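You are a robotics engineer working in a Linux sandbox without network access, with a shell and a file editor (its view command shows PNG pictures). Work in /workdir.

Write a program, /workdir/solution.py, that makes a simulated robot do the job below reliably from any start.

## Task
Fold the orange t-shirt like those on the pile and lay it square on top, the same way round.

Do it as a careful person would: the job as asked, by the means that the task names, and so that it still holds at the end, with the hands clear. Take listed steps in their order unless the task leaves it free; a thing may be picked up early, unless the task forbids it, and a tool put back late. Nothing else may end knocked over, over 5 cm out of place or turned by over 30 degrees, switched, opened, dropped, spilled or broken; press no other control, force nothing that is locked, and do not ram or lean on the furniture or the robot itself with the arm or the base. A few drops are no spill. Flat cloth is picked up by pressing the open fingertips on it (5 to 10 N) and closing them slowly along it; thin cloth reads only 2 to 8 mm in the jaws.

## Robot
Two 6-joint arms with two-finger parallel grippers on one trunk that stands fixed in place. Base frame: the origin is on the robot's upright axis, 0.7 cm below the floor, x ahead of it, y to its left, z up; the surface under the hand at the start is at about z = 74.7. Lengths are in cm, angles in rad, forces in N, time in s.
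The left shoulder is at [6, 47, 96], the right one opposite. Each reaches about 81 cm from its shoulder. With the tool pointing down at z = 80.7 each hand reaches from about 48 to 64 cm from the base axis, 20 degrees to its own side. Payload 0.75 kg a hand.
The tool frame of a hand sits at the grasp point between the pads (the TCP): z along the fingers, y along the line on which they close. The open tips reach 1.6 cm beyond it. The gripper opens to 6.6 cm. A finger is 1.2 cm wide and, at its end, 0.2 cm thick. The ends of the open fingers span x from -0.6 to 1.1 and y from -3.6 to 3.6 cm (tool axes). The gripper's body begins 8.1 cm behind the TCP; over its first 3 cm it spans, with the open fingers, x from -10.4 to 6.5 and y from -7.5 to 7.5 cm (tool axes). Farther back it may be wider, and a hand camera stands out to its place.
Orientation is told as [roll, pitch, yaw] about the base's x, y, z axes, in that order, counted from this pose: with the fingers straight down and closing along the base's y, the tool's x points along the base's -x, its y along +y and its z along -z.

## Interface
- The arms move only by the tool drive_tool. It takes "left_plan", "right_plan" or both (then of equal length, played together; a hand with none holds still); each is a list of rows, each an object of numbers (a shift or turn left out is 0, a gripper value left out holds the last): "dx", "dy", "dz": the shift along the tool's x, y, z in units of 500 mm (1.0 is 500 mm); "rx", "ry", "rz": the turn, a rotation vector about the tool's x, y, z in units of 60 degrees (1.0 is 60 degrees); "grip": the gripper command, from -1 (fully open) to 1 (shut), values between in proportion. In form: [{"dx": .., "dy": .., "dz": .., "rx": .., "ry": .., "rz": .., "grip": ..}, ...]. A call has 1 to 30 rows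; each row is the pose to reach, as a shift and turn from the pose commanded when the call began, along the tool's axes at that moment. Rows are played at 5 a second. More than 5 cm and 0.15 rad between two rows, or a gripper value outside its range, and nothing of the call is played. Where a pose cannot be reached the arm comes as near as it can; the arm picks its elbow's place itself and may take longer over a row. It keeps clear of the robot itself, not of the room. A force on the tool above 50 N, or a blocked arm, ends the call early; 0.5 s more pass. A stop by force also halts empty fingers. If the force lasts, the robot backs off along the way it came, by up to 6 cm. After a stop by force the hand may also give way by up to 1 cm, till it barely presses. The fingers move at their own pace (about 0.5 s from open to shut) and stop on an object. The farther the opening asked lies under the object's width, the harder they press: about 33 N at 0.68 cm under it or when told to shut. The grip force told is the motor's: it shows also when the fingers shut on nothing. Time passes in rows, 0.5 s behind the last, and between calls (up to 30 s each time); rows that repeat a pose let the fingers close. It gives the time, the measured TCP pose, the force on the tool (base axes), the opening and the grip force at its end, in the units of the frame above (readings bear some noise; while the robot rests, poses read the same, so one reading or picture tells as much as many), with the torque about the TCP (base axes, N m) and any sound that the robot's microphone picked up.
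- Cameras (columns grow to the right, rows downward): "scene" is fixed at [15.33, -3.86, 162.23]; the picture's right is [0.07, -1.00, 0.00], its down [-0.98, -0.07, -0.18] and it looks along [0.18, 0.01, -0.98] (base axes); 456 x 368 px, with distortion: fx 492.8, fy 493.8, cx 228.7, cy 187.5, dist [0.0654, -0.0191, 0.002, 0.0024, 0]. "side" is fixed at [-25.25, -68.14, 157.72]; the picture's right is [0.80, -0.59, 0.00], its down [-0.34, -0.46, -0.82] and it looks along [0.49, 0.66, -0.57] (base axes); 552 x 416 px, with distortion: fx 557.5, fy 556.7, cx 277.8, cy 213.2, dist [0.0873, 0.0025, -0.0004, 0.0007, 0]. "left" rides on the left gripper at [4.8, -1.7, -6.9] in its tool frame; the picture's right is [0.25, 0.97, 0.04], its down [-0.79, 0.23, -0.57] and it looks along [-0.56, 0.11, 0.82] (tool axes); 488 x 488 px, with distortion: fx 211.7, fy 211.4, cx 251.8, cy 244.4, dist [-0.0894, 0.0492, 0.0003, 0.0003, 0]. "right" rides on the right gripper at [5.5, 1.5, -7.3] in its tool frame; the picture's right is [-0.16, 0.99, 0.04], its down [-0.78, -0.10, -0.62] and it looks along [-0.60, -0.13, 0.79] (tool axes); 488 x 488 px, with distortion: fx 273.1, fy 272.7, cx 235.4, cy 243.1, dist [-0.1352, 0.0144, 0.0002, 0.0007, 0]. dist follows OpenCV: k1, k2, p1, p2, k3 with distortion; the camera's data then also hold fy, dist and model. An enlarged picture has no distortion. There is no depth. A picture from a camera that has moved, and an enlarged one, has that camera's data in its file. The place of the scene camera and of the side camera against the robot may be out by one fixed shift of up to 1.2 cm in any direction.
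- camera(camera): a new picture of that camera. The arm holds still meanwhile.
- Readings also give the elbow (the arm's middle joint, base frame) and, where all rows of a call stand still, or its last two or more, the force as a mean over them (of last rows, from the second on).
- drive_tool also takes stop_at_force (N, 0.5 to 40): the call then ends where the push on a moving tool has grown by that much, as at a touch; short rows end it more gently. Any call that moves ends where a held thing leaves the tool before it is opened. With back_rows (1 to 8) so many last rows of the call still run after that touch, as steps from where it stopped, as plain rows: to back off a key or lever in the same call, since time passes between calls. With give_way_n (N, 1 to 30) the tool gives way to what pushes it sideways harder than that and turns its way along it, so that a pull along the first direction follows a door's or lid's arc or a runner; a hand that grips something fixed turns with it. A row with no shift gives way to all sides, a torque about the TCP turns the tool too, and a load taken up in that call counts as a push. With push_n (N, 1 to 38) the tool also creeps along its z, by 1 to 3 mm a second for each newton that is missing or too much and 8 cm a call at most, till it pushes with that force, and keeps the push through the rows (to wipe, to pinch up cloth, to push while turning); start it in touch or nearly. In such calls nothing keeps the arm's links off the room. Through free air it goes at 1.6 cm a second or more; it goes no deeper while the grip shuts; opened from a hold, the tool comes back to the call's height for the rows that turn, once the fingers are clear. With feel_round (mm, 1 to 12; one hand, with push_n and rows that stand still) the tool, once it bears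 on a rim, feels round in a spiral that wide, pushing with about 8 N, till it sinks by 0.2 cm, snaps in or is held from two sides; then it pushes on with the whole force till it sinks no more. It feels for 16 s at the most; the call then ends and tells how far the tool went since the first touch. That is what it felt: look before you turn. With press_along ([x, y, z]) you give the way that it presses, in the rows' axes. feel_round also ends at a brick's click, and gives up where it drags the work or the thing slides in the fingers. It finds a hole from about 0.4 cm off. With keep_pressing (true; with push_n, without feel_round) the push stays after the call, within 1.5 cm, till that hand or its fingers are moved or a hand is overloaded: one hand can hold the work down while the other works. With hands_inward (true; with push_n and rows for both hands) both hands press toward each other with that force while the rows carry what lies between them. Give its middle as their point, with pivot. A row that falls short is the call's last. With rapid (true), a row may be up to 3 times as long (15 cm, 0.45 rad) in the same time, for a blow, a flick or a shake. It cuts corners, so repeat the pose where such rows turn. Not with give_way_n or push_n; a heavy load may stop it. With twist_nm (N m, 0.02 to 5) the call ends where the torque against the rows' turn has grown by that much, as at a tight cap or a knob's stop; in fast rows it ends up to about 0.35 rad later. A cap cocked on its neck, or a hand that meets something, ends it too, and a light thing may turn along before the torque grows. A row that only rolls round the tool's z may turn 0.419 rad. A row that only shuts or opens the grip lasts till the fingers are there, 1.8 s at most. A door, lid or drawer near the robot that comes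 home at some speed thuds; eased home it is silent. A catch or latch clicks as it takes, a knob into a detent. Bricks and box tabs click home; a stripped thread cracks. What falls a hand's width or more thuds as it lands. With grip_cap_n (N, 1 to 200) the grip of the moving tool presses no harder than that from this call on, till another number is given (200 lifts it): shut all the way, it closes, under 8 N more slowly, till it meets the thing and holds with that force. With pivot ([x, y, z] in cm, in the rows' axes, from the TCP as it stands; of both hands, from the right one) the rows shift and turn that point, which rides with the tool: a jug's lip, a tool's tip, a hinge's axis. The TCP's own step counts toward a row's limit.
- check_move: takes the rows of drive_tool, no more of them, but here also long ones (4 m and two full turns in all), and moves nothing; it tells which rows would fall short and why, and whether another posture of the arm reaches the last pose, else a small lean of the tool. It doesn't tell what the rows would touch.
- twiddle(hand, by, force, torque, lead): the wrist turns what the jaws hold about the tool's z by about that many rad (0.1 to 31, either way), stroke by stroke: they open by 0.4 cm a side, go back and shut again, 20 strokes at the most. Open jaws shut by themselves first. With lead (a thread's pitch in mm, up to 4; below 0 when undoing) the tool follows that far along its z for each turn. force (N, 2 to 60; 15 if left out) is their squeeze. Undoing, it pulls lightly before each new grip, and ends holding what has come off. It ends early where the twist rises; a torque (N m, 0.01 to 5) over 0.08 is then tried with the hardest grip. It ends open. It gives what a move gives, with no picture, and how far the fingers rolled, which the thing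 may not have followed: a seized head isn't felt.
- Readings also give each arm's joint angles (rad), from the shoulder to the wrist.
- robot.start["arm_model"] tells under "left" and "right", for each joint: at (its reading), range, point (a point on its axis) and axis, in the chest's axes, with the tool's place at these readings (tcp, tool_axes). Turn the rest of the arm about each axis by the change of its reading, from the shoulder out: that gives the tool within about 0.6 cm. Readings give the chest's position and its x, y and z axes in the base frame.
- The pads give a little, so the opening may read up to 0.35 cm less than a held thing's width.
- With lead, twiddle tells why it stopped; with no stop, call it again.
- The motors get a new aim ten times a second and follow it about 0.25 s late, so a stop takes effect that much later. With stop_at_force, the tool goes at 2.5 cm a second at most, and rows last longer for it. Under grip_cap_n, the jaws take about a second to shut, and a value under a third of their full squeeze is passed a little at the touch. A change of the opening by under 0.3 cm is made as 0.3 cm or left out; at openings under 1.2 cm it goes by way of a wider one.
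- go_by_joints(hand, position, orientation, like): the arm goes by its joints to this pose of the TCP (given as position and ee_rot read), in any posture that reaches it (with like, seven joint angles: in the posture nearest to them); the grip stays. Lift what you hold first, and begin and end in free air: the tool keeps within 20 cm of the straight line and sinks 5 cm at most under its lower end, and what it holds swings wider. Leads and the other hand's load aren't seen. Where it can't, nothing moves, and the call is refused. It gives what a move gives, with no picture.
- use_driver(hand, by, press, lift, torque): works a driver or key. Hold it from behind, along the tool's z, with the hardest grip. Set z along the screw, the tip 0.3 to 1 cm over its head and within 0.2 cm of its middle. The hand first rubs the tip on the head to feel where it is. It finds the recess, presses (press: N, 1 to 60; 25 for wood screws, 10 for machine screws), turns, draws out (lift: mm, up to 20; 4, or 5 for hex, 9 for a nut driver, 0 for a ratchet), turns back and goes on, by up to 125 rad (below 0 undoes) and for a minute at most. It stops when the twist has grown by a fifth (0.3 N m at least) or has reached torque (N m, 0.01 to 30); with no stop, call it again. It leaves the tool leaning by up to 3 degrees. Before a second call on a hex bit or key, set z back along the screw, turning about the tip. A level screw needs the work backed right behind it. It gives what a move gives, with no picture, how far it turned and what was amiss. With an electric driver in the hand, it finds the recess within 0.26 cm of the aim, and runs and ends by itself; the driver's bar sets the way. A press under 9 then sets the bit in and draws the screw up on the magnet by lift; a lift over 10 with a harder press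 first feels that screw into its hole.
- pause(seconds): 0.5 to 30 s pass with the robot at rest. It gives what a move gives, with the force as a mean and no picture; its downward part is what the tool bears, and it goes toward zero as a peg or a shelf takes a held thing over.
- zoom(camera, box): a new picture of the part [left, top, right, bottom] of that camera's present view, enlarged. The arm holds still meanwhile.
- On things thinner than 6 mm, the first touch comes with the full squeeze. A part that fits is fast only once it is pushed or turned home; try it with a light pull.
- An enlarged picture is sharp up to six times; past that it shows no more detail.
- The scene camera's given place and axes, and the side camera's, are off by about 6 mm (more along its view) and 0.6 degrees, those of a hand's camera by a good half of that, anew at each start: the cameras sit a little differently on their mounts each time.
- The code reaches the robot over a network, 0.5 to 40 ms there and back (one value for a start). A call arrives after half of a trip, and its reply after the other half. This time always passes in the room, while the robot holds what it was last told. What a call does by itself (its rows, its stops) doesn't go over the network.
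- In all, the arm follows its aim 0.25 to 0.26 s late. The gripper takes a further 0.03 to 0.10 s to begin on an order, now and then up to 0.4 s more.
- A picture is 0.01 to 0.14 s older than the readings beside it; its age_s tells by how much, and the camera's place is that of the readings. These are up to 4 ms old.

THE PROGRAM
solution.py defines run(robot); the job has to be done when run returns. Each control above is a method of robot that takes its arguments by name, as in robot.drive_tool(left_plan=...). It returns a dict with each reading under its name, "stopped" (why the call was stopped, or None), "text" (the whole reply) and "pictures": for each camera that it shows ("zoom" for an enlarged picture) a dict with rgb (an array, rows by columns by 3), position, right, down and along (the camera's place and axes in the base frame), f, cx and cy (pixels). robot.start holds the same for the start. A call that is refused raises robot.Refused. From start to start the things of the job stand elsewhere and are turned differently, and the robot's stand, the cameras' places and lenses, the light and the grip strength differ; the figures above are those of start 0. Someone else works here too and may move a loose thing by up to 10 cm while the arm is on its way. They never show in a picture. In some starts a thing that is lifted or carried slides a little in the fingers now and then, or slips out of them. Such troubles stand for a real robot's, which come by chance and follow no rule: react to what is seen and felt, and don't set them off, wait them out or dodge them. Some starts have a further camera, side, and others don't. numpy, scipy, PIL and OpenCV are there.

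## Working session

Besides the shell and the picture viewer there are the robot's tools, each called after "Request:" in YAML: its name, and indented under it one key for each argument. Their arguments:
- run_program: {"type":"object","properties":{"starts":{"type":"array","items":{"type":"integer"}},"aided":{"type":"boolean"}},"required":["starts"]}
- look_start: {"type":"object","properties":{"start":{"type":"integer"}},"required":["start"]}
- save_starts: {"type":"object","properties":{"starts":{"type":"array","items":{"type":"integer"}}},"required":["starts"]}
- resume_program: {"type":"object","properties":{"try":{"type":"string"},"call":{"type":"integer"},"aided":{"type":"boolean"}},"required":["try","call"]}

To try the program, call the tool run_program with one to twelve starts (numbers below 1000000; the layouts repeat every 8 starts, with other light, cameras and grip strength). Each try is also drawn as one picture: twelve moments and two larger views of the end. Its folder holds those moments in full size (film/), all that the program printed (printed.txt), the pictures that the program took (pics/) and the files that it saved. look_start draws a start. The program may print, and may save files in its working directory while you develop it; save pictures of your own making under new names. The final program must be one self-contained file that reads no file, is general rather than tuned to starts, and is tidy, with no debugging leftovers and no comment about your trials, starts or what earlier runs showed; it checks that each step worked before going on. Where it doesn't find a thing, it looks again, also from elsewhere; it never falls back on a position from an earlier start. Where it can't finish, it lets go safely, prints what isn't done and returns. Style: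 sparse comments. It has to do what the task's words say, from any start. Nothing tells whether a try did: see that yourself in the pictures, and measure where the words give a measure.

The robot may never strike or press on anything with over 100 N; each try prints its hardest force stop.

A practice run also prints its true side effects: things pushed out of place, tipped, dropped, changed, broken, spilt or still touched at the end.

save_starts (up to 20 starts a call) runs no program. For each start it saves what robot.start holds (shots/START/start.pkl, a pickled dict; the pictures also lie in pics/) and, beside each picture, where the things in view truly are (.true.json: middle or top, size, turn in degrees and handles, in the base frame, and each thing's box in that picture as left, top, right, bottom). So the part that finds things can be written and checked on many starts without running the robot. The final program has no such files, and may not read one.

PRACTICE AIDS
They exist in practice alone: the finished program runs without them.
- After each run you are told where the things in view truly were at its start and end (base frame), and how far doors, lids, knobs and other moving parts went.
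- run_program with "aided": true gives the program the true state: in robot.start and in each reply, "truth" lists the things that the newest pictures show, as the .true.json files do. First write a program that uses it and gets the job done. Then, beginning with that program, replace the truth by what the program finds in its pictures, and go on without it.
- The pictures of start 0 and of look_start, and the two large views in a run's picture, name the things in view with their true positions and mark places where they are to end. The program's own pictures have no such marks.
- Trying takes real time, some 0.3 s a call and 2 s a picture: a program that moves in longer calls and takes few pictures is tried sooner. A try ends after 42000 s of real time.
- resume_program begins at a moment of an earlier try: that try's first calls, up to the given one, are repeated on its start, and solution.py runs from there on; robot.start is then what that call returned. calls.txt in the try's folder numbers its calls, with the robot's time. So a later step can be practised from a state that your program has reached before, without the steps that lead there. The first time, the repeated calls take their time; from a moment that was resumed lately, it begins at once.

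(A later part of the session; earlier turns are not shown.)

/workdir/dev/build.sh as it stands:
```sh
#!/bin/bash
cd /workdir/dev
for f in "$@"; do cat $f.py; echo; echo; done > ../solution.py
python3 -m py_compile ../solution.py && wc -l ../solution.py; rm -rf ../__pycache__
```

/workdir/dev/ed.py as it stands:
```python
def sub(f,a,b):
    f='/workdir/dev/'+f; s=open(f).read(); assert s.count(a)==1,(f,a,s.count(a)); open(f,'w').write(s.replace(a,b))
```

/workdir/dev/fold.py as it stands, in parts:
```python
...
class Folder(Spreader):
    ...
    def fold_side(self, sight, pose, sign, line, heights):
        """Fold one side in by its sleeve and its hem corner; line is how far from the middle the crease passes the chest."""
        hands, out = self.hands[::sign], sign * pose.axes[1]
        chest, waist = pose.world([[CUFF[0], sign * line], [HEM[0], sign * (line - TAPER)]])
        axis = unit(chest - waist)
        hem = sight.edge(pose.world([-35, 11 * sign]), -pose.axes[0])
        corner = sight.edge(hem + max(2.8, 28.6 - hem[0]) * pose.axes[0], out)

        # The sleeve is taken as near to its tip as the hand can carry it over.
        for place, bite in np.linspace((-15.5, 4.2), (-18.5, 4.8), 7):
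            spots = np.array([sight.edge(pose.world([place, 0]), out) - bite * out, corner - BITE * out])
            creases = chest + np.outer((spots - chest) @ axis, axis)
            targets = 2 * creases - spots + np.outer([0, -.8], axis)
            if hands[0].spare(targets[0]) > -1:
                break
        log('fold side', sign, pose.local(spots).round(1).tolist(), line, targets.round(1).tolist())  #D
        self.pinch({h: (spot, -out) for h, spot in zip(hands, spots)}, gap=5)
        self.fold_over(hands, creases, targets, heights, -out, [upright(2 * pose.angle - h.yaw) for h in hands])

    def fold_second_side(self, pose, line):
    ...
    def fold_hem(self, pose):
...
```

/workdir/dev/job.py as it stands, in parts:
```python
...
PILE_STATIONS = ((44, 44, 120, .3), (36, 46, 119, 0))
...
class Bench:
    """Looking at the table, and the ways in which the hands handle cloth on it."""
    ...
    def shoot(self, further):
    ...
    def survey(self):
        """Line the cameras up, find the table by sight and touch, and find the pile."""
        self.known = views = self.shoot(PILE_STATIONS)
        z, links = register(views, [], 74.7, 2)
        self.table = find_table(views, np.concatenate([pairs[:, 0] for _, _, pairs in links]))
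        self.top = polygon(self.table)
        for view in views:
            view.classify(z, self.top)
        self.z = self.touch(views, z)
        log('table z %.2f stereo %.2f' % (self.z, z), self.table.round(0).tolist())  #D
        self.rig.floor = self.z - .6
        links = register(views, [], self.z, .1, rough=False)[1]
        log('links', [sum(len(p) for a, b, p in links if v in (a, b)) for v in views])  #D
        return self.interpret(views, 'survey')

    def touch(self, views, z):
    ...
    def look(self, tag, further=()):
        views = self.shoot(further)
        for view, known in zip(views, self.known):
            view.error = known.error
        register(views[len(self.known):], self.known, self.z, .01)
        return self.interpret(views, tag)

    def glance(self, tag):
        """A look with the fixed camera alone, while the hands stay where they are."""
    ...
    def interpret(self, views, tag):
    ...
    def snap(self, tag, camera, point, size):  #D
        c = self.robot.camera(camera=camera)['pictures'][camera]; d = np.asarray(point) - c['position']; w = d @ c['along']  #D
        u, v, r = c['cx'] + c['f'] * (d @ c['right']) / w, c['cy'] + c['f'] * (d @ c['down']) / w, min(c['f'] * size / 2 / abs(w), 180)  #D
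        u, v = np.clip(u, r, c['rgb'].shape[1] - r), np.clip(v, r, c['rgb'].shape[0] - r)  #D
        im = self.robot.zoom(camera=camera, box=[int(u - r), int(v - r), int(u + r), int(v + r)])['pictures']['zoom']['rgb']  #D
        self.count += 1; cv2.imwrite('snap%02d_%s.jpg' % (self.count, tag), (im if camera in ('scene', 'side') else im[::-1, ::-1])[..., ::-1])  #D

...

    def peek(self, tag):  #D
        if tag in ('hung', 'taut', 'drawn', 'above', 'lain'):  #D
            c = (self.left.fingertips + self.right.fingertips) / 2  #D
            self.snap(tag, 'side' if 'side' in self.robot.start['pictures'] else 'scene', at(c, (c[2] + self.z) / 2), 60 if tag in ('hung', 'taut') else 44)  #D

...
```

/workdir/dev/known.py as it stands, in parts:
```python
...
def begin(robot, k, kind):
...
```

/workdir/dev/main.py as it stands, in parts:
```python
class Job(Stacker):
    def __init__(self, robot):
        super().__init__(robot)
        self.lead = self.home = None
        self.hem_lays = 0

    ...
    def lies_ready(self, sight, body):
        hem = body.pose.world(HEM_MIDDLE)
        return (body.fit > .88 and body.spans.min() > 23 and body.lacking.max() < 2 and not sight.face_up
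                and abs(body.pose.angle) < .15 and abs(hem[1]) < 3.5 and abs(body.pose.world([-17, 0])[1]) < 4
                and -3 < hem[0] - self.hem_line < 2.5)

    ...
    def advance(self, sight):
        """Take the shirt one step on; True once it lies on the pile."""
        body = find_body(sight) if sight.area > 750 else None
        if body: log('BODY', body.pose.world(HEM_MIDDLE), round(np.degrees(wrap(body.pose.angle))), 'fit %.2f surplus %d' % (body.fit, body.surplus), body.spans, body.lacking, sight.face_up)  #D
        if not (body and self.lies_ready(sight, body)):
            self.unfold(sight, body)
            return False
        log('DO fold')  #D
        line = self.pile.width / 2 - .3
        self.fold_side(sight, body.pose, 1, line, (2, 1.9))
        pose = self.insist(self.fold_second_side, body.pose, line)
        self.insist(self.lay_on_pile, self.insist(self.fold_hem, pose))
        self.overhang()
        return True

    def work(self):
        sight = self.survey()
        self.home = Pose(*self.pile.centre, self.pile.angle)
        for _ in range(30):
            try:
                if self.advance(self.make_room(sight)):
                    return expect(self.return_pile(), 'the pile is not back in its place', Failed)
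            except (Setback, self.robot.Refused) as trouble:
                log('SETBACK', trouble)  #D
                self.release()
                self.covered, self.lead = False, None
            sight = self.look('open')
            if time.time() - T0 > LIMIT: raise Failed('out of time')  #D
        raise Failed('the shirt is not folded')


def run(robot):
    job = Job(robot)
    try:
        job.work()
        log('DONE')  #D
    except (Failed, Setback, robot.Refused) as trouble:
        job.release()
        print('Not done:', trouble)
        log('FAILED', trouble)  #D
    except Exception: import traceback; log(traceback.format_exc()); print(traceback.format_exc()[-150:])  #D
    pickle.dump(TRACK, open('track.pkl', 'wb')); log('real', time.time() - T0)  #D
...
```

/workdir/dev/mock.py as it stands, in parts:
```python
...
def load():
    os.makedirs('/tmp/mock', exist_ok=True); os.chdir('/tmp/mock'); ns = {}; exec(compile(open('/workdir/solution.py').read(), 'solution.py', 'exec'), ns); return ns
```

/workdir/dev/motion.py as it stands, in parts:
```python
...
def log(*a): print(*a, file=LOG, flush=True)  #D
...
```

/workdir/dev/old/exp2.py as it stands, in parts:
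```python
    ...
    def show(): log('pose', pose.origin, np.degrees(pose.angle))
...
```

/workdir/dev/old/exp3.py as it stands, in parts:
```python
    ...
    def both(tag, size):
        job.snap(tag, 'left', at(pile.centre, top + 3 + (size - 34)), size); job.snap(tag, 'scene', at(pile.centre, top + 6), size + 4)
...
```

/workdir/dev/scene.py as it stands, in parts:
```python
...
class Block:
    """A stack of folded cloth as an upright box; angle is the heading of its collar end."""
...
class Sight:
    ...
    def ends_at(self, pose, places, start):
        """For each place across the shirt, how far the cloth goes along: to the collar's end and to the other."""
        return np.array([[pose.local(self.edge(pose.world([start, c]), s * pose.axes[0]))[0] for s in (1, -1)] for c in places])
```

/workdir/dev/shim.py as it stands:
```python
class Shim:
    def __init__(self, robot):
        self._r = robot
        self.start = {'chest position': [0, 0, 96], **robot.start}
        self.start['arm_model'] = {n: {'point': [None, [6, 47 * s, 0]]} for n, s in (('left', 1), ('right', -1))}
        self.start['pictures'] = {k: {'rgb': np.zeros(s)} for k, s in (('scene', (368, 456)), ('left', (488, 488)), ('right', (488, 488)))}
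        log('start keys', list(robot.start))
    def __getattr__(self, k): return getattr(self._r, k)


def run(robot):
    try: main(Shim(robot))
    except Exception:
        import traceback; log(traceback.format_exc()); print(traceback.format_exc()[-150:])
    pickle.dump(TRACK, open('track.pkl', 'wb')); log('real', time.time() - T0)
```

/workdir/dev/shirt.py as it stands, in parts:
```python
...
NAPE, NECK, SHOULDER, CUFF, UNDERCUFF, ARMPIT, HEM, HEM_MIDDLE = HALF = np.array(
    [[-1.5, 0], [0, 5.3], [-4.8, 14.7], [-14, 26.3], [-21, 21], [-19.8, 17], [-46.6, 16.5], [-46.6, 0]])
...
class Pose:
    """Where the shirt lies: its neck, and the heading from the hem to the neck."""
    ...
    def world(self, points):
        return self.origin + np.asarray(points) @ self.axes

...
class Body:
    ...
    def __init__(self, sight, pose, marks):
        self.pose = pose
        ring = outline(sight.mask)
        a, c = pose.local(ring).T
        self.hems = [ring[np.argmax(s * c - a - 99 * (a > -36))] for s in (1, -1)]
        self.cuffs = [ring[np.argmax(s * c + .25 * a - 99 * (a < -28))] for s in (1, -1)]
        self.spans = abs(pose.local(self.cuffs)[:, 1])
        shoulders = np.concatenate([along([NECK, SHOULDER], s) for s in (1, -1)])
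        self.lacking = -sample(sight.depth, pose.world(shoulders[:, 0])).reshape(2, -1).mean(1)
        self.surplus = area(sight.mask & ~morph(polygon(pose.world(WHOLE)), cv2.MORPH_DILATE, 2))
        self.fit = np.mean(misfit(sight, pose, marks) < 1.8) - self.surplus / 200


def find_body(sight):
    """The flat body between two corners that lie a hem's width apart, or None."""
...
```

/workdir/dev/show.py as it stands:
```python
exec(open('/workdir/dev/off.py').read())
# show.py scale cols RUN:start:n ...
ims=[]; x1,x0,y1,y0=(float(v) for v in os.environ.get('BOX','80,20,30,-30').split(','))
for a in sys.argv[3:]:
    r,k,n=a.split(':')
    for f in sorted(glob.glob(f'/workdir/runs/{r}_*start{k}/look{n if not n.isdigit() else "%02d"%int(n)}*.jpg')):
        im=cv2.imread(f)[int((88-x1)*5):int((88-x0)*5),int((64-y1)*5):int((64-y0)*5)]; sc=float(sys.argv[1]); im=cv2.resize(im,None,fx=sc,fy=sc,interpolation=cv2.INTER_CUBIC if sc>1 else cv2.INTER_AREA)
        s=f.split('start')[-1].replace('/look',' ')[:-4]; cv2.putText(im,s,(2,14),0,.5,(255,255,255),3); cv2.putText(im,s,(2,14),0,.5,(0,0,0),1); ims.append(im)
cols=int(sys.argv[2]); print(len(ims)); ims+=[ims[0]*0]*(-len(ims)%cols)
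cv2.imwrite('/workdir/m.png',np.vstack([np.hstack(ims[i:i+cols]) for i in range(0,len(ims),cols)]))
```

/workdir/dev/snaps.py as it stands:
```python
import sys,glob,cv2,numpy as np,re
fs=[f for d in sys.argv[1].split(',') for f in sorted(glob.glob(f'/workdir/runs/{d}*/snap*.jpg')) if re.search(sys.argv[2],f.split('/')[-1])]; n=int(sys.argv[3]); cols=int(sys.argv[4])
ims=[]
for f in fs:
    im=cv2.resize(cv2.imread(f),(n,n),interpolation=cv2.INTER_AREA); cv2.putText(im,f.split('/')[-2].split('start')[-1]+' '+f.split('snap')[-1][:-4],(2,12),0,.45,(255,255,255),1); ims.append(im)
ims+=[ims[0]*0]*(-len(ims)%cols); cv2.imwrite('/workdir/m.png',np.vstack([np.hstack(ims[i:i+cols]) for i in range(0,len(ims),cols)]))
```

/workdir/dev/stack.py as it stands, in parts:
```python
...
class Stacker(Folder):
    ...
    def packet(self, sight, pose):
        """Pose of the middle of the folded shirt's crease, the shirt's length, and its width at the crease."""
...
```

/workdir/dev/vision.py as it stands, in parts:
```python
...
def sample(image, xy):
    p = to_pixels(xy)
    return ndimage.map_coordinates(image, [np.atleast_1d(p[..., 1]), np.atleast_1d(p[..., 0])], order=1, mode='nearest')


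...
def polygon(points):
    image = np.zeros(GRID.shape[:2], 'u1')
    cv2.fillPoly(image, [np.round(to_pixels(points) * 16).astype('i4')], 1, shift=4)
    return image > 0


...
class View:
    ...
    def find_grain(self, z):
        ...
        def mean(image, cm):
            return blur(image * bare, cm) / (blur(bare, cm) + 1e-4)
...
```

View /workdir/m.png

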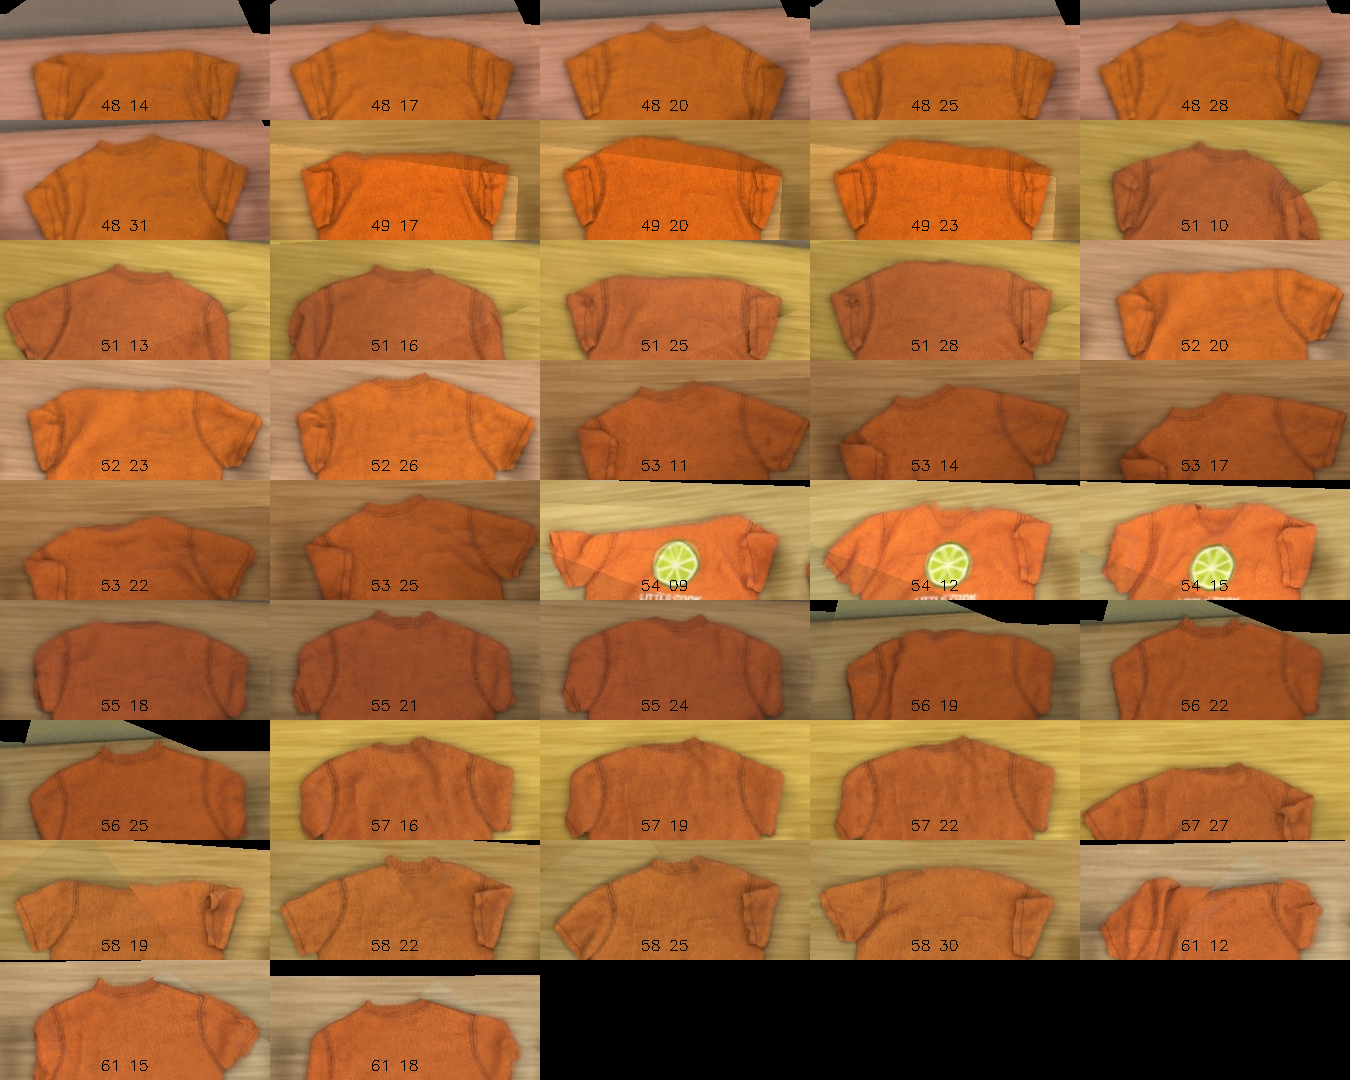

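```bash
cd /workdir/dev; cat > mkknown.py <<'E'
import sys,glob,pickle,numpy as np
# known.py for resumes: mkknown.py RUN start [look]
d=glob.glob(f'/workdir/runs/{sys.argv[1]}_*start{sys.argv[2]}')[0]
s=pickle.load(open(glob.glob(d+'/look01*.pkl')[0],'rb')); p=s['pile']
q=pickle.load(open(glob.glob(d+'/look%02d*.pkl'%int(sys.argv[3]))[0],'rb'))['pile']
blk=lambda p:'Block(%s, %.4f, %.2f, %.2f, %.2f)'%(np.round(p['centre'],2).tolist(),p['angle'],p['length'],p['width'],p['height'])
open('/workdir/dev/known.py','w').write(f'''def begin(robot, covered=False):
    job = Job(robot); job.covered = covered
    job.table = np.array({s['table'].round(2).tolist()}); job.top = polygon(job.table); job.z = {s['z']:.3f}; job.rig.floor = job.z - .6
    job.pile = {blk(q)}; p = {blk(p)}; job.home = Pose(*p.centre, p.angle)
    job.known = V = job.shoot(PILE_STATIONS)
    for v, e in zip(V, {[np.round(v[2],4).tolist() for v in s['views']]}): v.error = np.array(e); v.find_grain(job.z)
    return job, job.interpret(V, 'survey')
''')
E
python3 - <<'E'
import sys; sys.path.insert(0,'/workdir/dev')
from ed import sub
sub('shirt.py',"""        self.lacking = -sample(sight.depth, pose.world(shoulders[:, 0])).reshape(2, -1).mean(1)
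""","""        self.lacking = -sample(sight.depth, pose.world(shoulders[:, 0])).reshape(2, -1).mean(1)
        tops = sight.ends_at(pose, np.outer((1, -1), (4, 5, 6, 12, 13, 14)).ravel(), -24)[:, 0].reshape(2, 2, 3).mean(2)
        self.slopes = tops[:, 0] - tops[:, 1]
""")
sub('main.py',"body.spans.min() > 23 and body.lacking.max() < 2 and","body.spans.min() > 18.5 and body.lacking.max() < 1.5 and body.slopes.mean() > 2.2 and")
sub('main.py',"body.spans, body.lacking, sight.face_up","body.spans, body.lacking, body.slopes, sight.face_up")
sub('main.py',"""    def work(self):
        sight = self.survey()
        self.home = Pose(*self.pile.centre, self.pile.angle)
""","""    def work(self, sight):
""")
sub('main.py',"        job.work()\n","        job.work(job.survey())\n")
sub('main.py',"self.lead = self.home = None","self.lead = None")
sub('job.py',"        return self.interpret(views, 'survey')\n","        sight = self.interpret(views, 'survey')\n        self.home = Pose(*self.pile.centre, self.pile.angle)\n        return sight\n")
sub('fold.py',"np.linspace((-15.5, 4.2), (-18.5, 4.8), 7)","np.linspace((-13.5, 4), (-18.5, 4.8), 11)")
E
cat > exp.py <<'E'
def main(robot):
    job, sight = begin(robot)
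    job.peek = lambda tag: Bench.peek(job, tag, True)
    body = find_body(sight); line = job.pile.width / 2 - .3
    log('BODY', body.pose.world(HEM_MIDDLE), body.fit, body.spans, body.lacking, body.slopes, job.lies_ready(sight, body))
    job.fold_side(sight, body.pose, 1, line, (2, 1.9))
    pose = job.fold_second_side(body.pose, line)
    pose = job.fold_hem(pose)
    job.packet(job.look('packet'), pose)
E
python3 - <<'E'
import sys; sys.path.insert(0,'/workdir/dev')
from ed import sub
sub('job.py',"""    def peek(self, tag):  #D
        if tag in (""","""    def peek(self, tag, always=False):  #D
        if always or tag in (""")
E
for k in 48 49 51 52 53 55 56 57 58 61; do echo $k $(ls ../runs/035_start$k/pics | grep -c side); done
python3 mkknown.py 035 57 16; ./build.sh motion vision scene shirt job unfold fold stack main known shim exp
```

```text
48 22
49 18
51 20
52 18
53 22
55 18
56 18
57 20
58 20
61 14
1444 ../solution.py
```

Request:
resume_program:
  try: "035_start57"
  call: 269
  aided: true

```text
start 57: the program ran to its end; ended at 361 s after 104 calls; force stops 0; side effects: tee pile was pushed out of place; picture: runs/036_start57/film.png
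truly, at the start (base frame, cm): orange t-shirt middle [43.9, 1.9, 77.3], its own corners (two of the hem, then the upper outer ends) [[42.5, -13.1, 75.9], [45.7, -8.1, 75.0], [44.4, -4.9, 74.8], [36.4, 12.9, 74.8]], the middle of its top edge [54.6, 3.9, 75.9], 23% lying open; folded orange t-shirt middle [48.4, -26.4, 79.7]; folded orange t-shirt middle [48.0, -26.9, 77.6]; folded orange t-shirt middle [48.8, -26.6, 75.7]
truly, at the end (base frame, cm): orange t-shirt middle [51.5, -1.0, 75.7], its own corners (two of the hem, then the upper outer ends) [[27.5, -4.4, 77.7], [29.6, -3.1, 76.2], [62.2, 1.8, 76.5], [66.1, -1.5, 78.7]], the middle of its top edge [72.8, 2.4, 75.0], 42% lying open
^^^^^^^^^^^^^^^^^^^^^^^^^^^^^
  File "solution.py", line 740, in expect
    raise kind(trouble)
<run_path>.Setback: the sides are not folded to width
```

```bash
cd /workdir/dev; grep -v '^  [lr] t' ../runs/036_start57/log.txt | cut -c1-260; python3 show.py 1.3 3 036:57:*; cp ../m.png ../m1.png; python3 snaps.py 036 . 400 3; python3 - <<'E'
import cv2,numpy as np
a=cv2.imread('/workdir/m1.png'); b=cv2.imread('/workdir/m.png'); w=max(a.shape[1],b.shape[1]); cv2.imwrite('/workdir/m.png',np.vstack([np.pad(i,((0,0),(0,w-i.shape[1]),(0,0))) for i in (a,b)]))
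E
cat > both.sh <<'E'
#!/bin/bash
# both.sh RUN start snap-regex px cols : looks and snaps on one sheet
cd /workdir/dev; python3 show.py ${SC:-1} ${LC:-4} $1:$2:${LK:-*}; cp ../m.png ../m1.png; python3 snaps.py $1_start$2 "$3" $4 $5; python3 - <<'F'
import cv2,numpy as np
a=cv2.imread('/workdir/m1.png'); b=cv2.imread('/workdir/m.png'); w=max(a.shape[1],b.shape[1]); cv2.imwrite('/workdir/m.png',np.vstack([np.pad(i,((0,0),(0,w-i.shape[1]),(0,0))) for i in (a,b)]))
F
E
chmod +x both.sh
```

```text
start keys ['stopped', 'text', 'clock', 'left_position', 'left_ee_rot', 'left_contact_force', 'left_torque', 'left_finger_gap', 'left_finger_force', 'left_joint angles', 'left_elbow', 'right_position', 'right_ee_rot', 'right_contact_force', 'right_torque', 'ri
pile [ 48.17 -40.26] -3 [22.08 19.47  4.58]
LOOK 1 survey area 1622 [[27.2, -14.9, 75.0], [26.2, 15.5, 75.7], [60.3, 19.4, 74.8], [66.1, -16.7, 74.9]] [72.2, 2.8, 75.0] 0.89 real 1039
 slabs [[48.1, -41.0], [47.9, -40.8], [48.5, -39.8]]
BODY [26.9   0.11] 0.9962 [21.23 21.23] [-0.89 -0.59] [1.97 3.03] True
fold side 1 [[-13.5, 17.2], [-43.9, 12.6]] 9.436235866489858 [[60.8, 3.2], [29.3, 3.0]]
pinch left [59.31 18.57] -88 [ 0. -5.  2.]
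pinch right [29.11 12.8 ] -88 [  0. -26.  42.]
LOOK 5 half area 1113 [[26.5, -14.5, 74.9], [29.4, -1.8, 76.2], [61.5, 0.6, 76.8], [65.3, -16.5, 74.9]] [72.7, 2.6, 75.0] 0.62 real 1172
 slabs [[48.1, -41.0], [47.9, -40.8], [48.5, -39.8]]
half [73.63  2.77] 2.300476525538122 edge [5.9 5.9 6.  6.1 6.2 6.3 6.3 6.2 6.1 6.2 6.1 6.1 6. ] fit 1.0 False
fold side -1 [[-13.5, -17.2], [-44.9, -12.8]] 12.01189122634841 [[61.0, -4.7], [28.6, -6.6]]
pinch right [ 60.83 -14.95] 92 [  0. -15.   2.]
pinch left [ 29.28 -11.82] 92 [  0. -22. -40.]
LOOK 9 strip area 740 [[27.5, -4.4, 77.7], [29.6, -3.1, 76.2], [62.2, 1.8, 76.5], [66.1, -1.5, 78.7]] [72.8, 2.4, 75.0] 0.42 real 1289
 slabs [[48.1, -41.0], [47.9, -40.8], [48.5, -39.8]]
strip [73.62  0.55] 2.958390131671111 widths [15.5 15.9 15.9 15.9 15.9 16.1 16.3 16.3 16.  15.9 15.9 15.9 16. ] middles [-0.35 -0.35 -0.25 -0.15 -0.15 -0.05 -0.05 -0.05  0.    0.05  0.15  0.15  0.  ] hems [-47.4 -47.3]
Traceback (most recent call last):
  File "solution.py", line 1428, in run
    try: main(Shim(robot))
         ~~~~^^^^^^^^^^^^^
  File "solution.py", line 1441, in main
    pose = job.fold_hem(pose)
  File "solution.py", line 1128, in fold_hem
    expect(abs(widths[-18:].mean() - self.pile.width) < 2.5 and widths.max() < self.pile.width + 3 and widths[2:].min() > 13,
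    ~~~~~~^^^^^^^^^^^^^^^^^^^^^^^^^^^^^^^^^^^^^^^^^^^^^^^^^^^^^^^^^^^^^^^^^^^^^^^^^^^^^^^^^^^^^^^^^^^^^^^^^^^^^^^^^^^^^^^^^^^
  File "solution.py", line 740, in expect
    raise kind(trouble)
<run_path>.Setback: the sides are not folded to width

real 1289.306048631668
3
```

View /workdir/m.png

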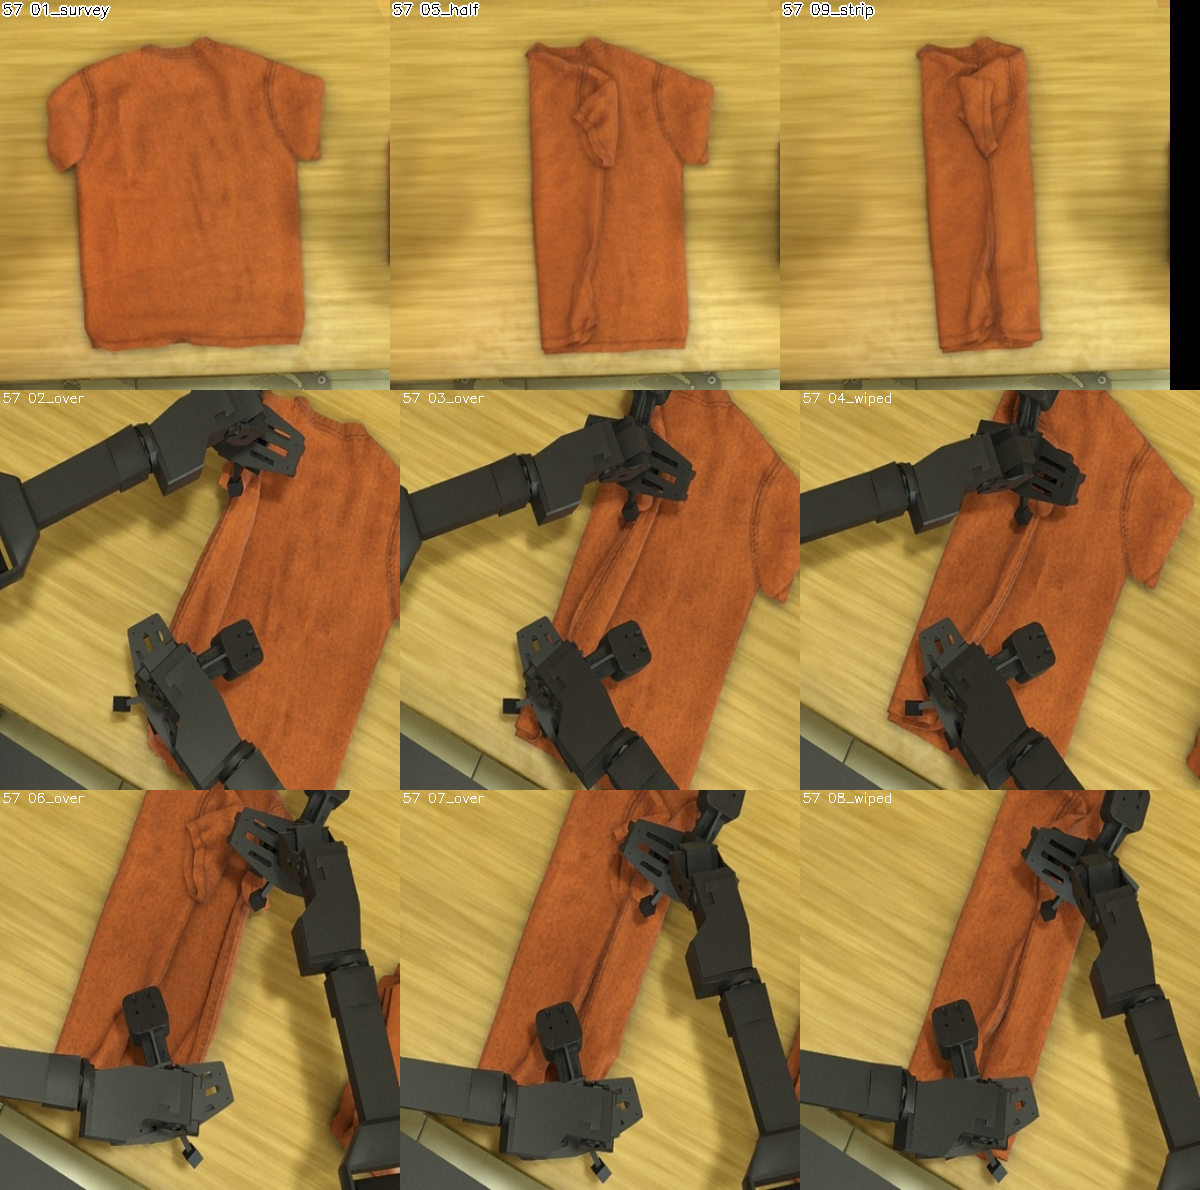

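```bash
cd /workdir/dev; sed -n '/^fold side 1/,/^LOOK 5/p' ../runs/036_start57/log.txt | cut -c1-150 | head -32; sed -n '/^fold side -1/,/^LOOK 9/p' ../runs/036_start57/log.txt | cut -c1-150 | head -28; for k in 48 49 51 52 53 55 56 57 58 61; do echo -n "$k:$(ls ../runs/035_start$k/pics | grep -c '^000_side') "; done; grep -hE '^(fold side|half|strip)' ../runs/02[0-9]*/log.txt ../runs/03[0-3]*/log.txt | cut -c1-200 | tail -24
```

```text
fold side 1 [[-13.5, 17.2], [-43.9, 12.6]] 9.436235866489858 [[60.8, 3.2], [29.3, 3.0]]
pinch left [59.31 18.57] -88 [ 0. -5.  2.]
pinch right [29.11 12.8 ] -88 [  0. -26.  42.]
  l t304.8 (4s) cmd [59.  21.1 80.2] err [-0.5 -0.1 -0.7] F [ 1.3 -1.4  2. ] gap 5.00 
  r t304.8 (4s) cmd [26.6 13.9 80. ] err [-0.1 -0.4 -0.8] F [0.6 2.7 2.5] gap 5.02 
  l t305.5 (3s) cmd [59.5 21.1 78.1] err [-0.9  0.  -1.1] F [-11.8   5.1   0.9] gap 5.00 
  r t305.5 (3s) cmd [26.7 14.3 78. ] err [-0.1 -1.  -1.4] F [ -2.6 -12.6   3.2] gap 5.02 
  l t306.2 (5s) cmd [59.8 21.  78.5] err [-0.8  0.  -1.1] F [-12.2   6.3   2. ] gap 5.00 
  r t306.2 (5s) cmd [26.7 14.9 78.5] err [ 0.  -0.9 -1.4] F [ -4.  -14.1   2. ] gap 5.02 
  l t308.8 (23s) cmd [59.9 18.5 78.5] err [ 0.3  0.9 -1.9] F [-11.3   7.3   8.2] gap 0.42 {'push_n': 6}
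  r t308.8 (23s) cmd [28.4 13.1 78.5] err [-0.7  1.2 -2. ] F [-2.5 -0.2  7.5] gap 0.46 {'push_n': 6}
  l t311.7 (26s) cmd [59.5 10.3 85.7] err [-0.5  0.8 -3.8] F [ 4.6 -4.  -2.2] gap 0.42 
  r t311.7 (26s) cmd [30.6  7.  83.4] err [-0.1 -0.5 -3.6] F [-1.5 -4.4 -2.8] gap 0.32 
  l t312.8 (10s) cmd [60.1 10.4 88.7] err [-0.5  0.3 -3.6] F [11.  -8.1 -2.5] gap 0.42 
  r t312.8 (10s) cmd [29.7  8.4 86. ] err [ 0.2 -0.5 -3.8] F [ 5.2 10.1 -2.2] gap 0.32 
  l t314.6 (16s) cmd [60.7  3.4 81.9] err [-0.5  0.6 -2.2] F [-11.6   8.3   1.9] gap 0.40 
  r t314.6 (16s) cmd [29.   3.5 82.2] err [ 0.  -0.3 -3. ] F [ 5.8 12.5 -2.7] gap 0.32 
  l t315.5 (8s) cmd [60.7  3.2 80.5] err [-0.4  0.6 -2.1] F [-8.7  7.1  3.3] gap 0.40 
  r t315.5 (8s) cmd [29.2  3.2 81.4] err [-0.  -0.3 -2.8] F [ 5.1 11.7 -1.7] gap 0.32 
  l t317.3 (11s) cmd [60.8 -0.8 81.5] err [-0.4  0.6 -2.3] F [-10.1  10.6   3. ] gap 2.52 
  r t317.3 (11s) cmd [29.4 -1.  82.4] err [-0.1 -0.1 -2.8] F [ 5.3 10.4 -2.8] gap 2.52 
  l t318.7 (8s) cmd [60.8 -0.8 91.5] err [-0.3  0.6 -4.5] F [ 0.8 -0.5 -4.4] gap 2.50 
  r t318.7 (8s) cmd [29.4 -1.  92.4] err [-0.2 -0.2 -3.3] F [-0.6 -0.6 -4.6] gap 2.52 
  l t324.2 (7s) cmd [ 30.  45. 112.] err [ 0.2 -0.2 -1. ] F [ 5.  -2.2  3.7] gap 6.59 
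  r t324.2 (7s) cmd [ 30. -45. 112.] err [ 0.2  0.2 -1.8] F [-0.1  0.5 -4.4] gap 6.57 
  l t327.7 (1s) cmd [ 34.  21. 119.] err [ 0.1  0.1 -0.6] F [-5.5  4.8 -7.3] gap 6.59 
  r t327.7 (1s) cmd [ 34. -21. 119.] err [ 0.1 -0.  -0.7] F [-6.4 -5.9 -8.6] gap 6.57 
  l t328.9 (1s) cmd [ 37.5  20.  120. ] err [ 0.1  0.1 -0.6] F [-5.9  6.7 -7.1] gap 6.59 
  r t328.9 (1s) cmd [ 37.5 -20.  120. ] err [ 0.1  0.  -0.7] F [-7.8 -7.4 -9. ] gap 6.57 
  l t330.1 (1s) cmd [ 41.  19. 120.] err [ 0.2 -0.  -0.5] F [ 2.5 -1.1  4.3] gap 6.59 
  r t330.1 (1s) cmd [ 41. -19. 120.] err [ 0.1  0.1 -0.4] F [0.1 0.2 1.8] gap 6.57 
LOOK 5 half area 1113 [[26.5, -14.5, 74.9], [29.4, -1.8, 76.2], [61.5, 0.6, 76.8], [65.3, -16.5, 74.9]] [72.7, 2.6, 75.0] 0.62 real 1172
fold side -1 [[-13.5, -17.2], [-44.9, -12.8]] 12.01189122634841 [[61.0, -4.7], [28.6, -6.6]]
pinch right [ 60.83 -14.95] 92 [  0. -15.   2.]
pinch left [ 29.28 -11.82] 92 [  0. -22. -40.]
  r t335.3 (2s) cmd [ 60.3 -17.5  80.1] err [-0.3 -0.1 -0.8] F [1.9 2.2 1.3] gap 5.12 
  l t335.3 (2s) cmd [ 26.9 -13.1  80. ] err [-0.1  0.3 -0.7] F [-0.3  0.5  2.2] gap 5.00 
  r t336.1 (2s) cmd [ 60.5 -17.4  78.1] err [-0.7 -0.2 -1.2] F [-8.4 -5.2  3.3] gap 5.12 
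  l t336.1 (2s) cmd [ 27.1 -13.4  78. ] err [-0.2  0.8 -1.2] F [-3.9 11.7  1.6] gap 5.00 
  r t336.8 (4s) cmd [ 61.  -17.2  78.6] err [-0.8 -0.2 -1.3] F [-11.9  -7.5   2.1] gap 5.12 
  l t336.8 (4s) cmd [ 27.2 -13.9  78.4] err [-0.1  0.7 -1.2] F [-3.4 13.5  2.1] gap 5.00 
  r t339.4 (15s) cmd [ 60.9 -14.7  78.6] err [ 0.5 -0.8 -1.9] F [-12.3  -9.2   7.8] gap 0.67 {'push_n': 6}
  l t339.4 (15s) cmd [ 28.8 -12.   78.4] err [-0.6 -0.9 -2. ] F [-2.5  0.6  8.9] gap 0.32 {'push_n': 6}
  r t342.5 (23s) cmd [60.2 -9.3 84.1] err [-0.5 -0.8 -3.7] F [ 7.3  4.8 -3.6] gap 0.46 
  l t342.5 (23s) cmd [30.2 -8.4 81.5] err [-0.2  0.3 -3.3] F [  5.3 -11.4  -3.2] gap 0.32 
  r t343.6 (9s) cmd [60.9 -9.3 86.9] err [-0.7 -0.2 -3.9] F [ 8.9  6.7 -2.3] gap 0.46 
  l t343.6 (9s) cmd [29.5 -9.4 83.8] err [ 0.2  0.7 -3.6] F [ 0.2 -0.9 -2.7] gap 0.32 
  r t345.1 (11s) cmd [61.1 -5.  82.9] err [-0.4 -0.5 -2.3] F [-13.2  -9.7   2.4] gap 0.46 
  l t345.1 (11s) cmd [28.4 -7.3 82.2] err [ 0.5  0.5 -2.2] F [ 1.2 -2.   0.2] gap 0.32 
  r t346.0 (8s) cmd [60.8 -4.6 81.3] err [-0.1 -0.3 -1.7] F [4.  1.9 1.6] gap 0.46 
  l t346.0 (8s) cmd [28.1 -7.1 80.8] err [ 0.4  0.7 -3. ] F [  6.9 -13.5  -2.6] gap 0.32 
  r t347.8 (13s) cmd [60.6 -0.4 82.3] err [-0.3 -0.6 -2.3] F [-11.6 -11.7   2.7] gap 2.48 
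  l t347.8 (13s) cmd [27.9 -2.9 81.8] err [-0.3  0.3 -3. ] F [  4.5 -11.5  -2.9] gap 2.52 
  r t348.9 (8s) cmd [60.6 -0.4 92.3] err [-0.1 -0.4 -3.9] F [12.5  9.9 -1.2] gap 2.48 
  l t348.9 (8s) cmd [27.9 -2.9 91.8] err [-0.2  0.2 -3.3] F [-0.7 -1.7 -3.4] gap 2.52 
  l t354.7 (7s) cmd [ 30.  45. 112.] err [ 0.2 -0.3 -1.6] F [ 1.2 -0.8 -2.5] gap 6.59 
  r t354.7 (7s) cmd [ 30. -45. 112.] err [ 0.5  0.2 -0.9] F [5.  0.9 3.2] gap 6.57 
  l t358.2 (1s) cmd [ 34.  21. 119.] err [ 0.2  0.1 -0.7] F [-5.1  5.1 -6.6] gap 6.59 
  r t358.2 (1s) cmd [ 34. -21. 119.] err [ 0.1 -0.1 -0.8] F [-6.9 -5.6 -8.9] gap 6.57 
  l t359.4 (1s) cmd [ 37.5  20.  120. ] err [ 0.1  0.1 -0.7] F [-6.2  6.6 -7.4] gap 6.59 
48:2 49:2 51:2 52:2 53:2 55:2 56:2 57:2 58:2 61:2 half [38.95 39.75] 91.47732399064498 near [8.2 8.5 8.6 8.8 8.9 8.8 8.9 8.8 9.  8.7 8.6 8.5 8.2] fit 0.9393939393939394 False
fold side -1 [[-11.100000000000001, -21.400000000000006], [-45.400000000000006, -13.499999999999996]] (np.float64(8.133333333333333), np.float64(6.933333333333333)) [[34.702266137494625, 28.5394739788
strip [39.59 40.07] 91.44176109301617 widths [17.6 17.8 18.1 17.8 17.6 17.7 17.5 17.5 17.7 17.4 17.5 17.6 17.1] middles [-0.9  -0.7  -0.55 -0.3  -0.1  -0.05  0.15  0.15  0.15  0.   -0.05 -0.1  -0.15] 
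fold side 1 [[-11.1, 22.096081152200792], [-44.9, 12.6]] (9.8, 7.1) [[41.02388883703229, 32.44815710542605], [36.77906120087261, -1.3334846419004123]]
half [38.91 43.45] 91.43233669293187 near [7.9 8.2 8.4 8.5 8.6 8.7 8.8 9.  8.9 8.8 8.8 8.7 8.4] fit 1.0 False
fold side -1 [[-11.1, -21.3], [-45.2, -13.199999999999994]] (np.float64(8.066666666666666), np.float64(6.866666666666666)) [[34.618564990311896, 32.235349782412314], [41.16916079119433, -1.71151597355
strip [39.59 43.66] 92.0385994239373 widths [16.2 16.7 16.8 17.2 17.4 17.4 17.6 17.7 17.7 17.5 17.7 17.7 17.3] middles [-0.5  -0.55 -0.3  -0.2  -0.2  -0.1   0.    0.05  0.15  0.15  0.15  0.05 -0.05] h
fold side 1 [[-11.1, 22.4], [-44.9, 12.6]] (9.8, 7.1) [[47.28878766330412, 30.732249015708646], [27.951737008296814, 2.6630760324217775]]
half [53.45 38.05] 49.54157110225691 near [ 0.   1.1  2.2  3.4  4.5  5.4  6.3  7.1 10.4 13.5 14.6 10.4  5.3] fit 0.5303030303030303 False
fold side 1 [[-11.1, 22.400000000000006], [-44.9, 12.6]] (9.8, 7.1) [[38.0390970526991, 30.596756639549376], [41.10417922836452, -3.3503385418710536]]
half [32.72 40.69] 103.99850373502547 near [8.6 8.6 8.8 8.7 8.7 8.5 8.3 7.9 7.4 7.2 7.1 6.5 6.2] fit 1.0 False
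half [32.06 39.88] 108.08439026540061 near [8.6 8.6 8.7 8.5 8.4 8.1 7.9 7.5 6.9 6.7 6.5 5.9 5.5] fit 0.9090909090909091 False
fold side 1 [[-11.1, 22.400000000000002], [-44.9, 12.6]] (9.8, 7.1) [[41.29197835313278, 30.99411950296315], [38.680993772851096, -2.9909177858428038]]
half [37.89 42.09] 93.79420320188315 near [7.4 7.5 7.5 7.6 7.5 7.4 7.5 7.5 7.6 7.7 8.  8.1 8.4] fit 1.0 False
fold side -1 [[-11.100000000000003, -21.50000000000001], [-45.099999999999994, -12.000000000000004]] (np.float64(8.508333333333333), np.float64(7.308333333333333)) [[34.74555790585329, 30.756915945994
strip [38.86 42.25] 94.35389547170797 widths [13.5 13.4 14.3 15.1 15.7 15.7 15.9 16.4 16.7 17.2 17.7 18.3 18.4] middles [-0.05  0.3   0.15 -0.05 -0.15 -0.05 -0.05  0.   -0.05  0.1   0.15 -0.05 -0.  ] 
fold side 1 [[-11.1, 22.400000000000002], [-44.9, 12.6]] (9.8, 7.1) [[40.87193887635967, 31.23340080734257], [39.90707515453971, -2.838127453043924]]
half [36.64 40.43] 97.08649317021191 near [8.3 8.4 8.3 8.3 8.2 8.  7.8 7.4 7.  6.5 6.2 7.3 7.8] fit 0.803030303030303 False
half [37.04 40.73] 97.28997238178874 near [8.2 8.3 8.3 8.2 8.2 8.1 7.9 7.7 7.1 6.8 6.7 7.7 8.3] fit 0.9090909090909091 False
half [37.34 40.88] 97.0009899253807 near [8.3 8.4 8.4 8.4 8.3 8.2 8.1 7.7 7.3 7.  7.  8.  8.6] fit 0.9242424242424242 False
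fold side 1 [[-11.1, 22.4], [-44.9, 12.6]] (9.8, 7.1) [[43.42773898302494, 30.871768206045733], [33.69094061866256, -1.793117491163585]]
half [43.08 39.92] 78.31680908349958 near [4.9 5.7 6.1 6.4 6.7 6.7 7.  6.9 7.3 7.7 8.  8.4 8.7] fit 0.696969696969697 False
fold side 1 [[-11.1, 22.4], [-44.9, 12.6]] (9.8, 7.1) [[51.120242303179296, 29.870557900680144], [32.0231142957522, 1.637603718236825]]
half [53.71 36.76] 57.12510525295684 near [ 2.   3.1  4.1  4.8  5.3  5.8  6.2  7.5  8.5 10.4 12.8 13.8  7. ] fit 0.3939393939393939 False
```

```bash
cd /workdir/dev; python3 - <<'E'
import sys; sys.path.insert(0,'/workdir/dev')
from ed import sub
sub('shim.py',"('right', (488, 488)))}","('right', (488, 488)), ('side', (416, 552)))}")
E
cat > exp.py <<'E'
def main(robot):
    job, sight = begin(robot)
    def peek(tag):
        job.glance(tag); job.snap(tag, 'side', [48, 8, job.z + 3], 46); job.snap(tag, 'left', job.left.fingertips, 14); log([h.fingertips for h in job.hands])
    job.peek = peek
    body = find_body(sight); line = job.pile.width / 2 - .3
    f = job.fold_over
    job.fold_over = lambda *a: (peek('pinched'), f(*a))
    job.fold_side(sight, body.pose, 1, line, (2, 1.9))
E
./build.sh motion vision scene shirt job unfold fold stack main known shim exp
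```

```text
1444 ../solution.py
```

Request:
resume_program:
  try: "035_start57"
  call: 269
  aided: true

```text
start 57: the program ran to its end; ended at 320 s after 70 calls; force stops 0; side effects: tee pile was pushed out of place; picture: runs/037_start57/film.png
truly, at the start (base frame, cm): orange t-shirt middle [43.9, 1.9, 77.3], its own corners (two of the hem, then the upper outer ends) [[42.5, -13.1, 75.9], [45.7, -8.1, 75.0], [44.4, -4.9, 74.8], [36.4, 12.9, 74.8]], the middle of its top edge [54.6, 3.9, 75.9], 23% lying open; folded orange t-shirt middle [48.4, -26.4, 79.7]; folded orange t-shirt middle [48.0, -26.9, 77.6]; folded orange t-shirt middle [48.8, -26.6, 75.7]
truly, at the end (base frame, cm): orange t-shirt middle [51.3, -3.0, 75.4], its own corners (two of the hem, then the upper outer ends) [[26.5, -14.5, 74.9], [30.1, -2.0, 76.2], [62.2, 0.5, 76.2], [65.3, -16.5, 74.9]], the middle of its top edge [72.6, 2.6, 75.0], 62% lying open; folded orange t-shirt middle [48.5, -39.8, 75.6]; folded orange t-shirt middle [48.1, -41.0, 79.3]; folded orange t-shirt middle [47.9, -40.8, 77.4]
```

```bash
cd /workdir/dev; grep -v '^  [lr] t' ../runs/037_start57/log.txt | cut -c1-200 | grep -v slabs| tail -n +3; BOX=78,22,26,-24 SC=1.1 LC=5 ./both.sh 037 57 . 340 4
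```

```text
LOOK 1 survey area 1620 [[27.2, -14.9, 75.0], [26.2, 15.5, 75.7], [60.3, 19.4, 74.8], [66.1, -16.7, 74.9]] [72.2, 2.8, 75.0] 0.89 real 14
fold side 1 [[-13.5, 17.2], [-43.9, 12.6]] 9.467940661189711 [[60.8, 3.2], [29.3, 3.0]]
pinch left [59.32 18.54] -88 [ 0. -5.  2.]
pinch right [29.11 12.79] -88 [  0. -26.  42.]
LOOK 2 pinched area 1476 [[26.5, -14.5, 74.9], [28.1, 15.3, 76.0], [61.9, 19.3, 74.8], [65.3, -16.5, 74.9]] [72.1, 3.0, 75.0] 0.89 real 51
[array([60.3 , 19.44, 75.05]), array([28.34, 14.62, 75.14])]
LOOK 5 over area 983 [[26.5, -14.5, 74.9], [30.4, 7.8, 80.9], [61.4, 9.8, 83.0], [65.3, -16.5, 74.9]] [72.3, 2.8, 74.9] 0.7 real 99
[array([60.08, 10.18, 83.85]), array([29.86,  7.76, 80.34])]
LOOK 8 over area 807 [[26.5, -14.5, 74.9], [29.8, 3.2, 77.6], [62.1, 2.4, 76.7], [65.3, -16.5, 74.9]] [72.6, 2.7, 75.0] 0.62 real 135
[array([61.04,  3.09, 77.43]), array([29.23,  3.15, 77.07])]
LOOK 11 wiped area 699 [[26.5, -14.5, 74.9], [30.1, -1.8, 76.2], [62.1, 0.6, 76.6], [65.3, -16.5, 74.9]] [72.6, 2.6, 75.0] 0.62 real 154
[array([61.26, -0.89, 78.02]), array([29.24, -1.05, 78.05])]
real 165.47023844718933
5
```

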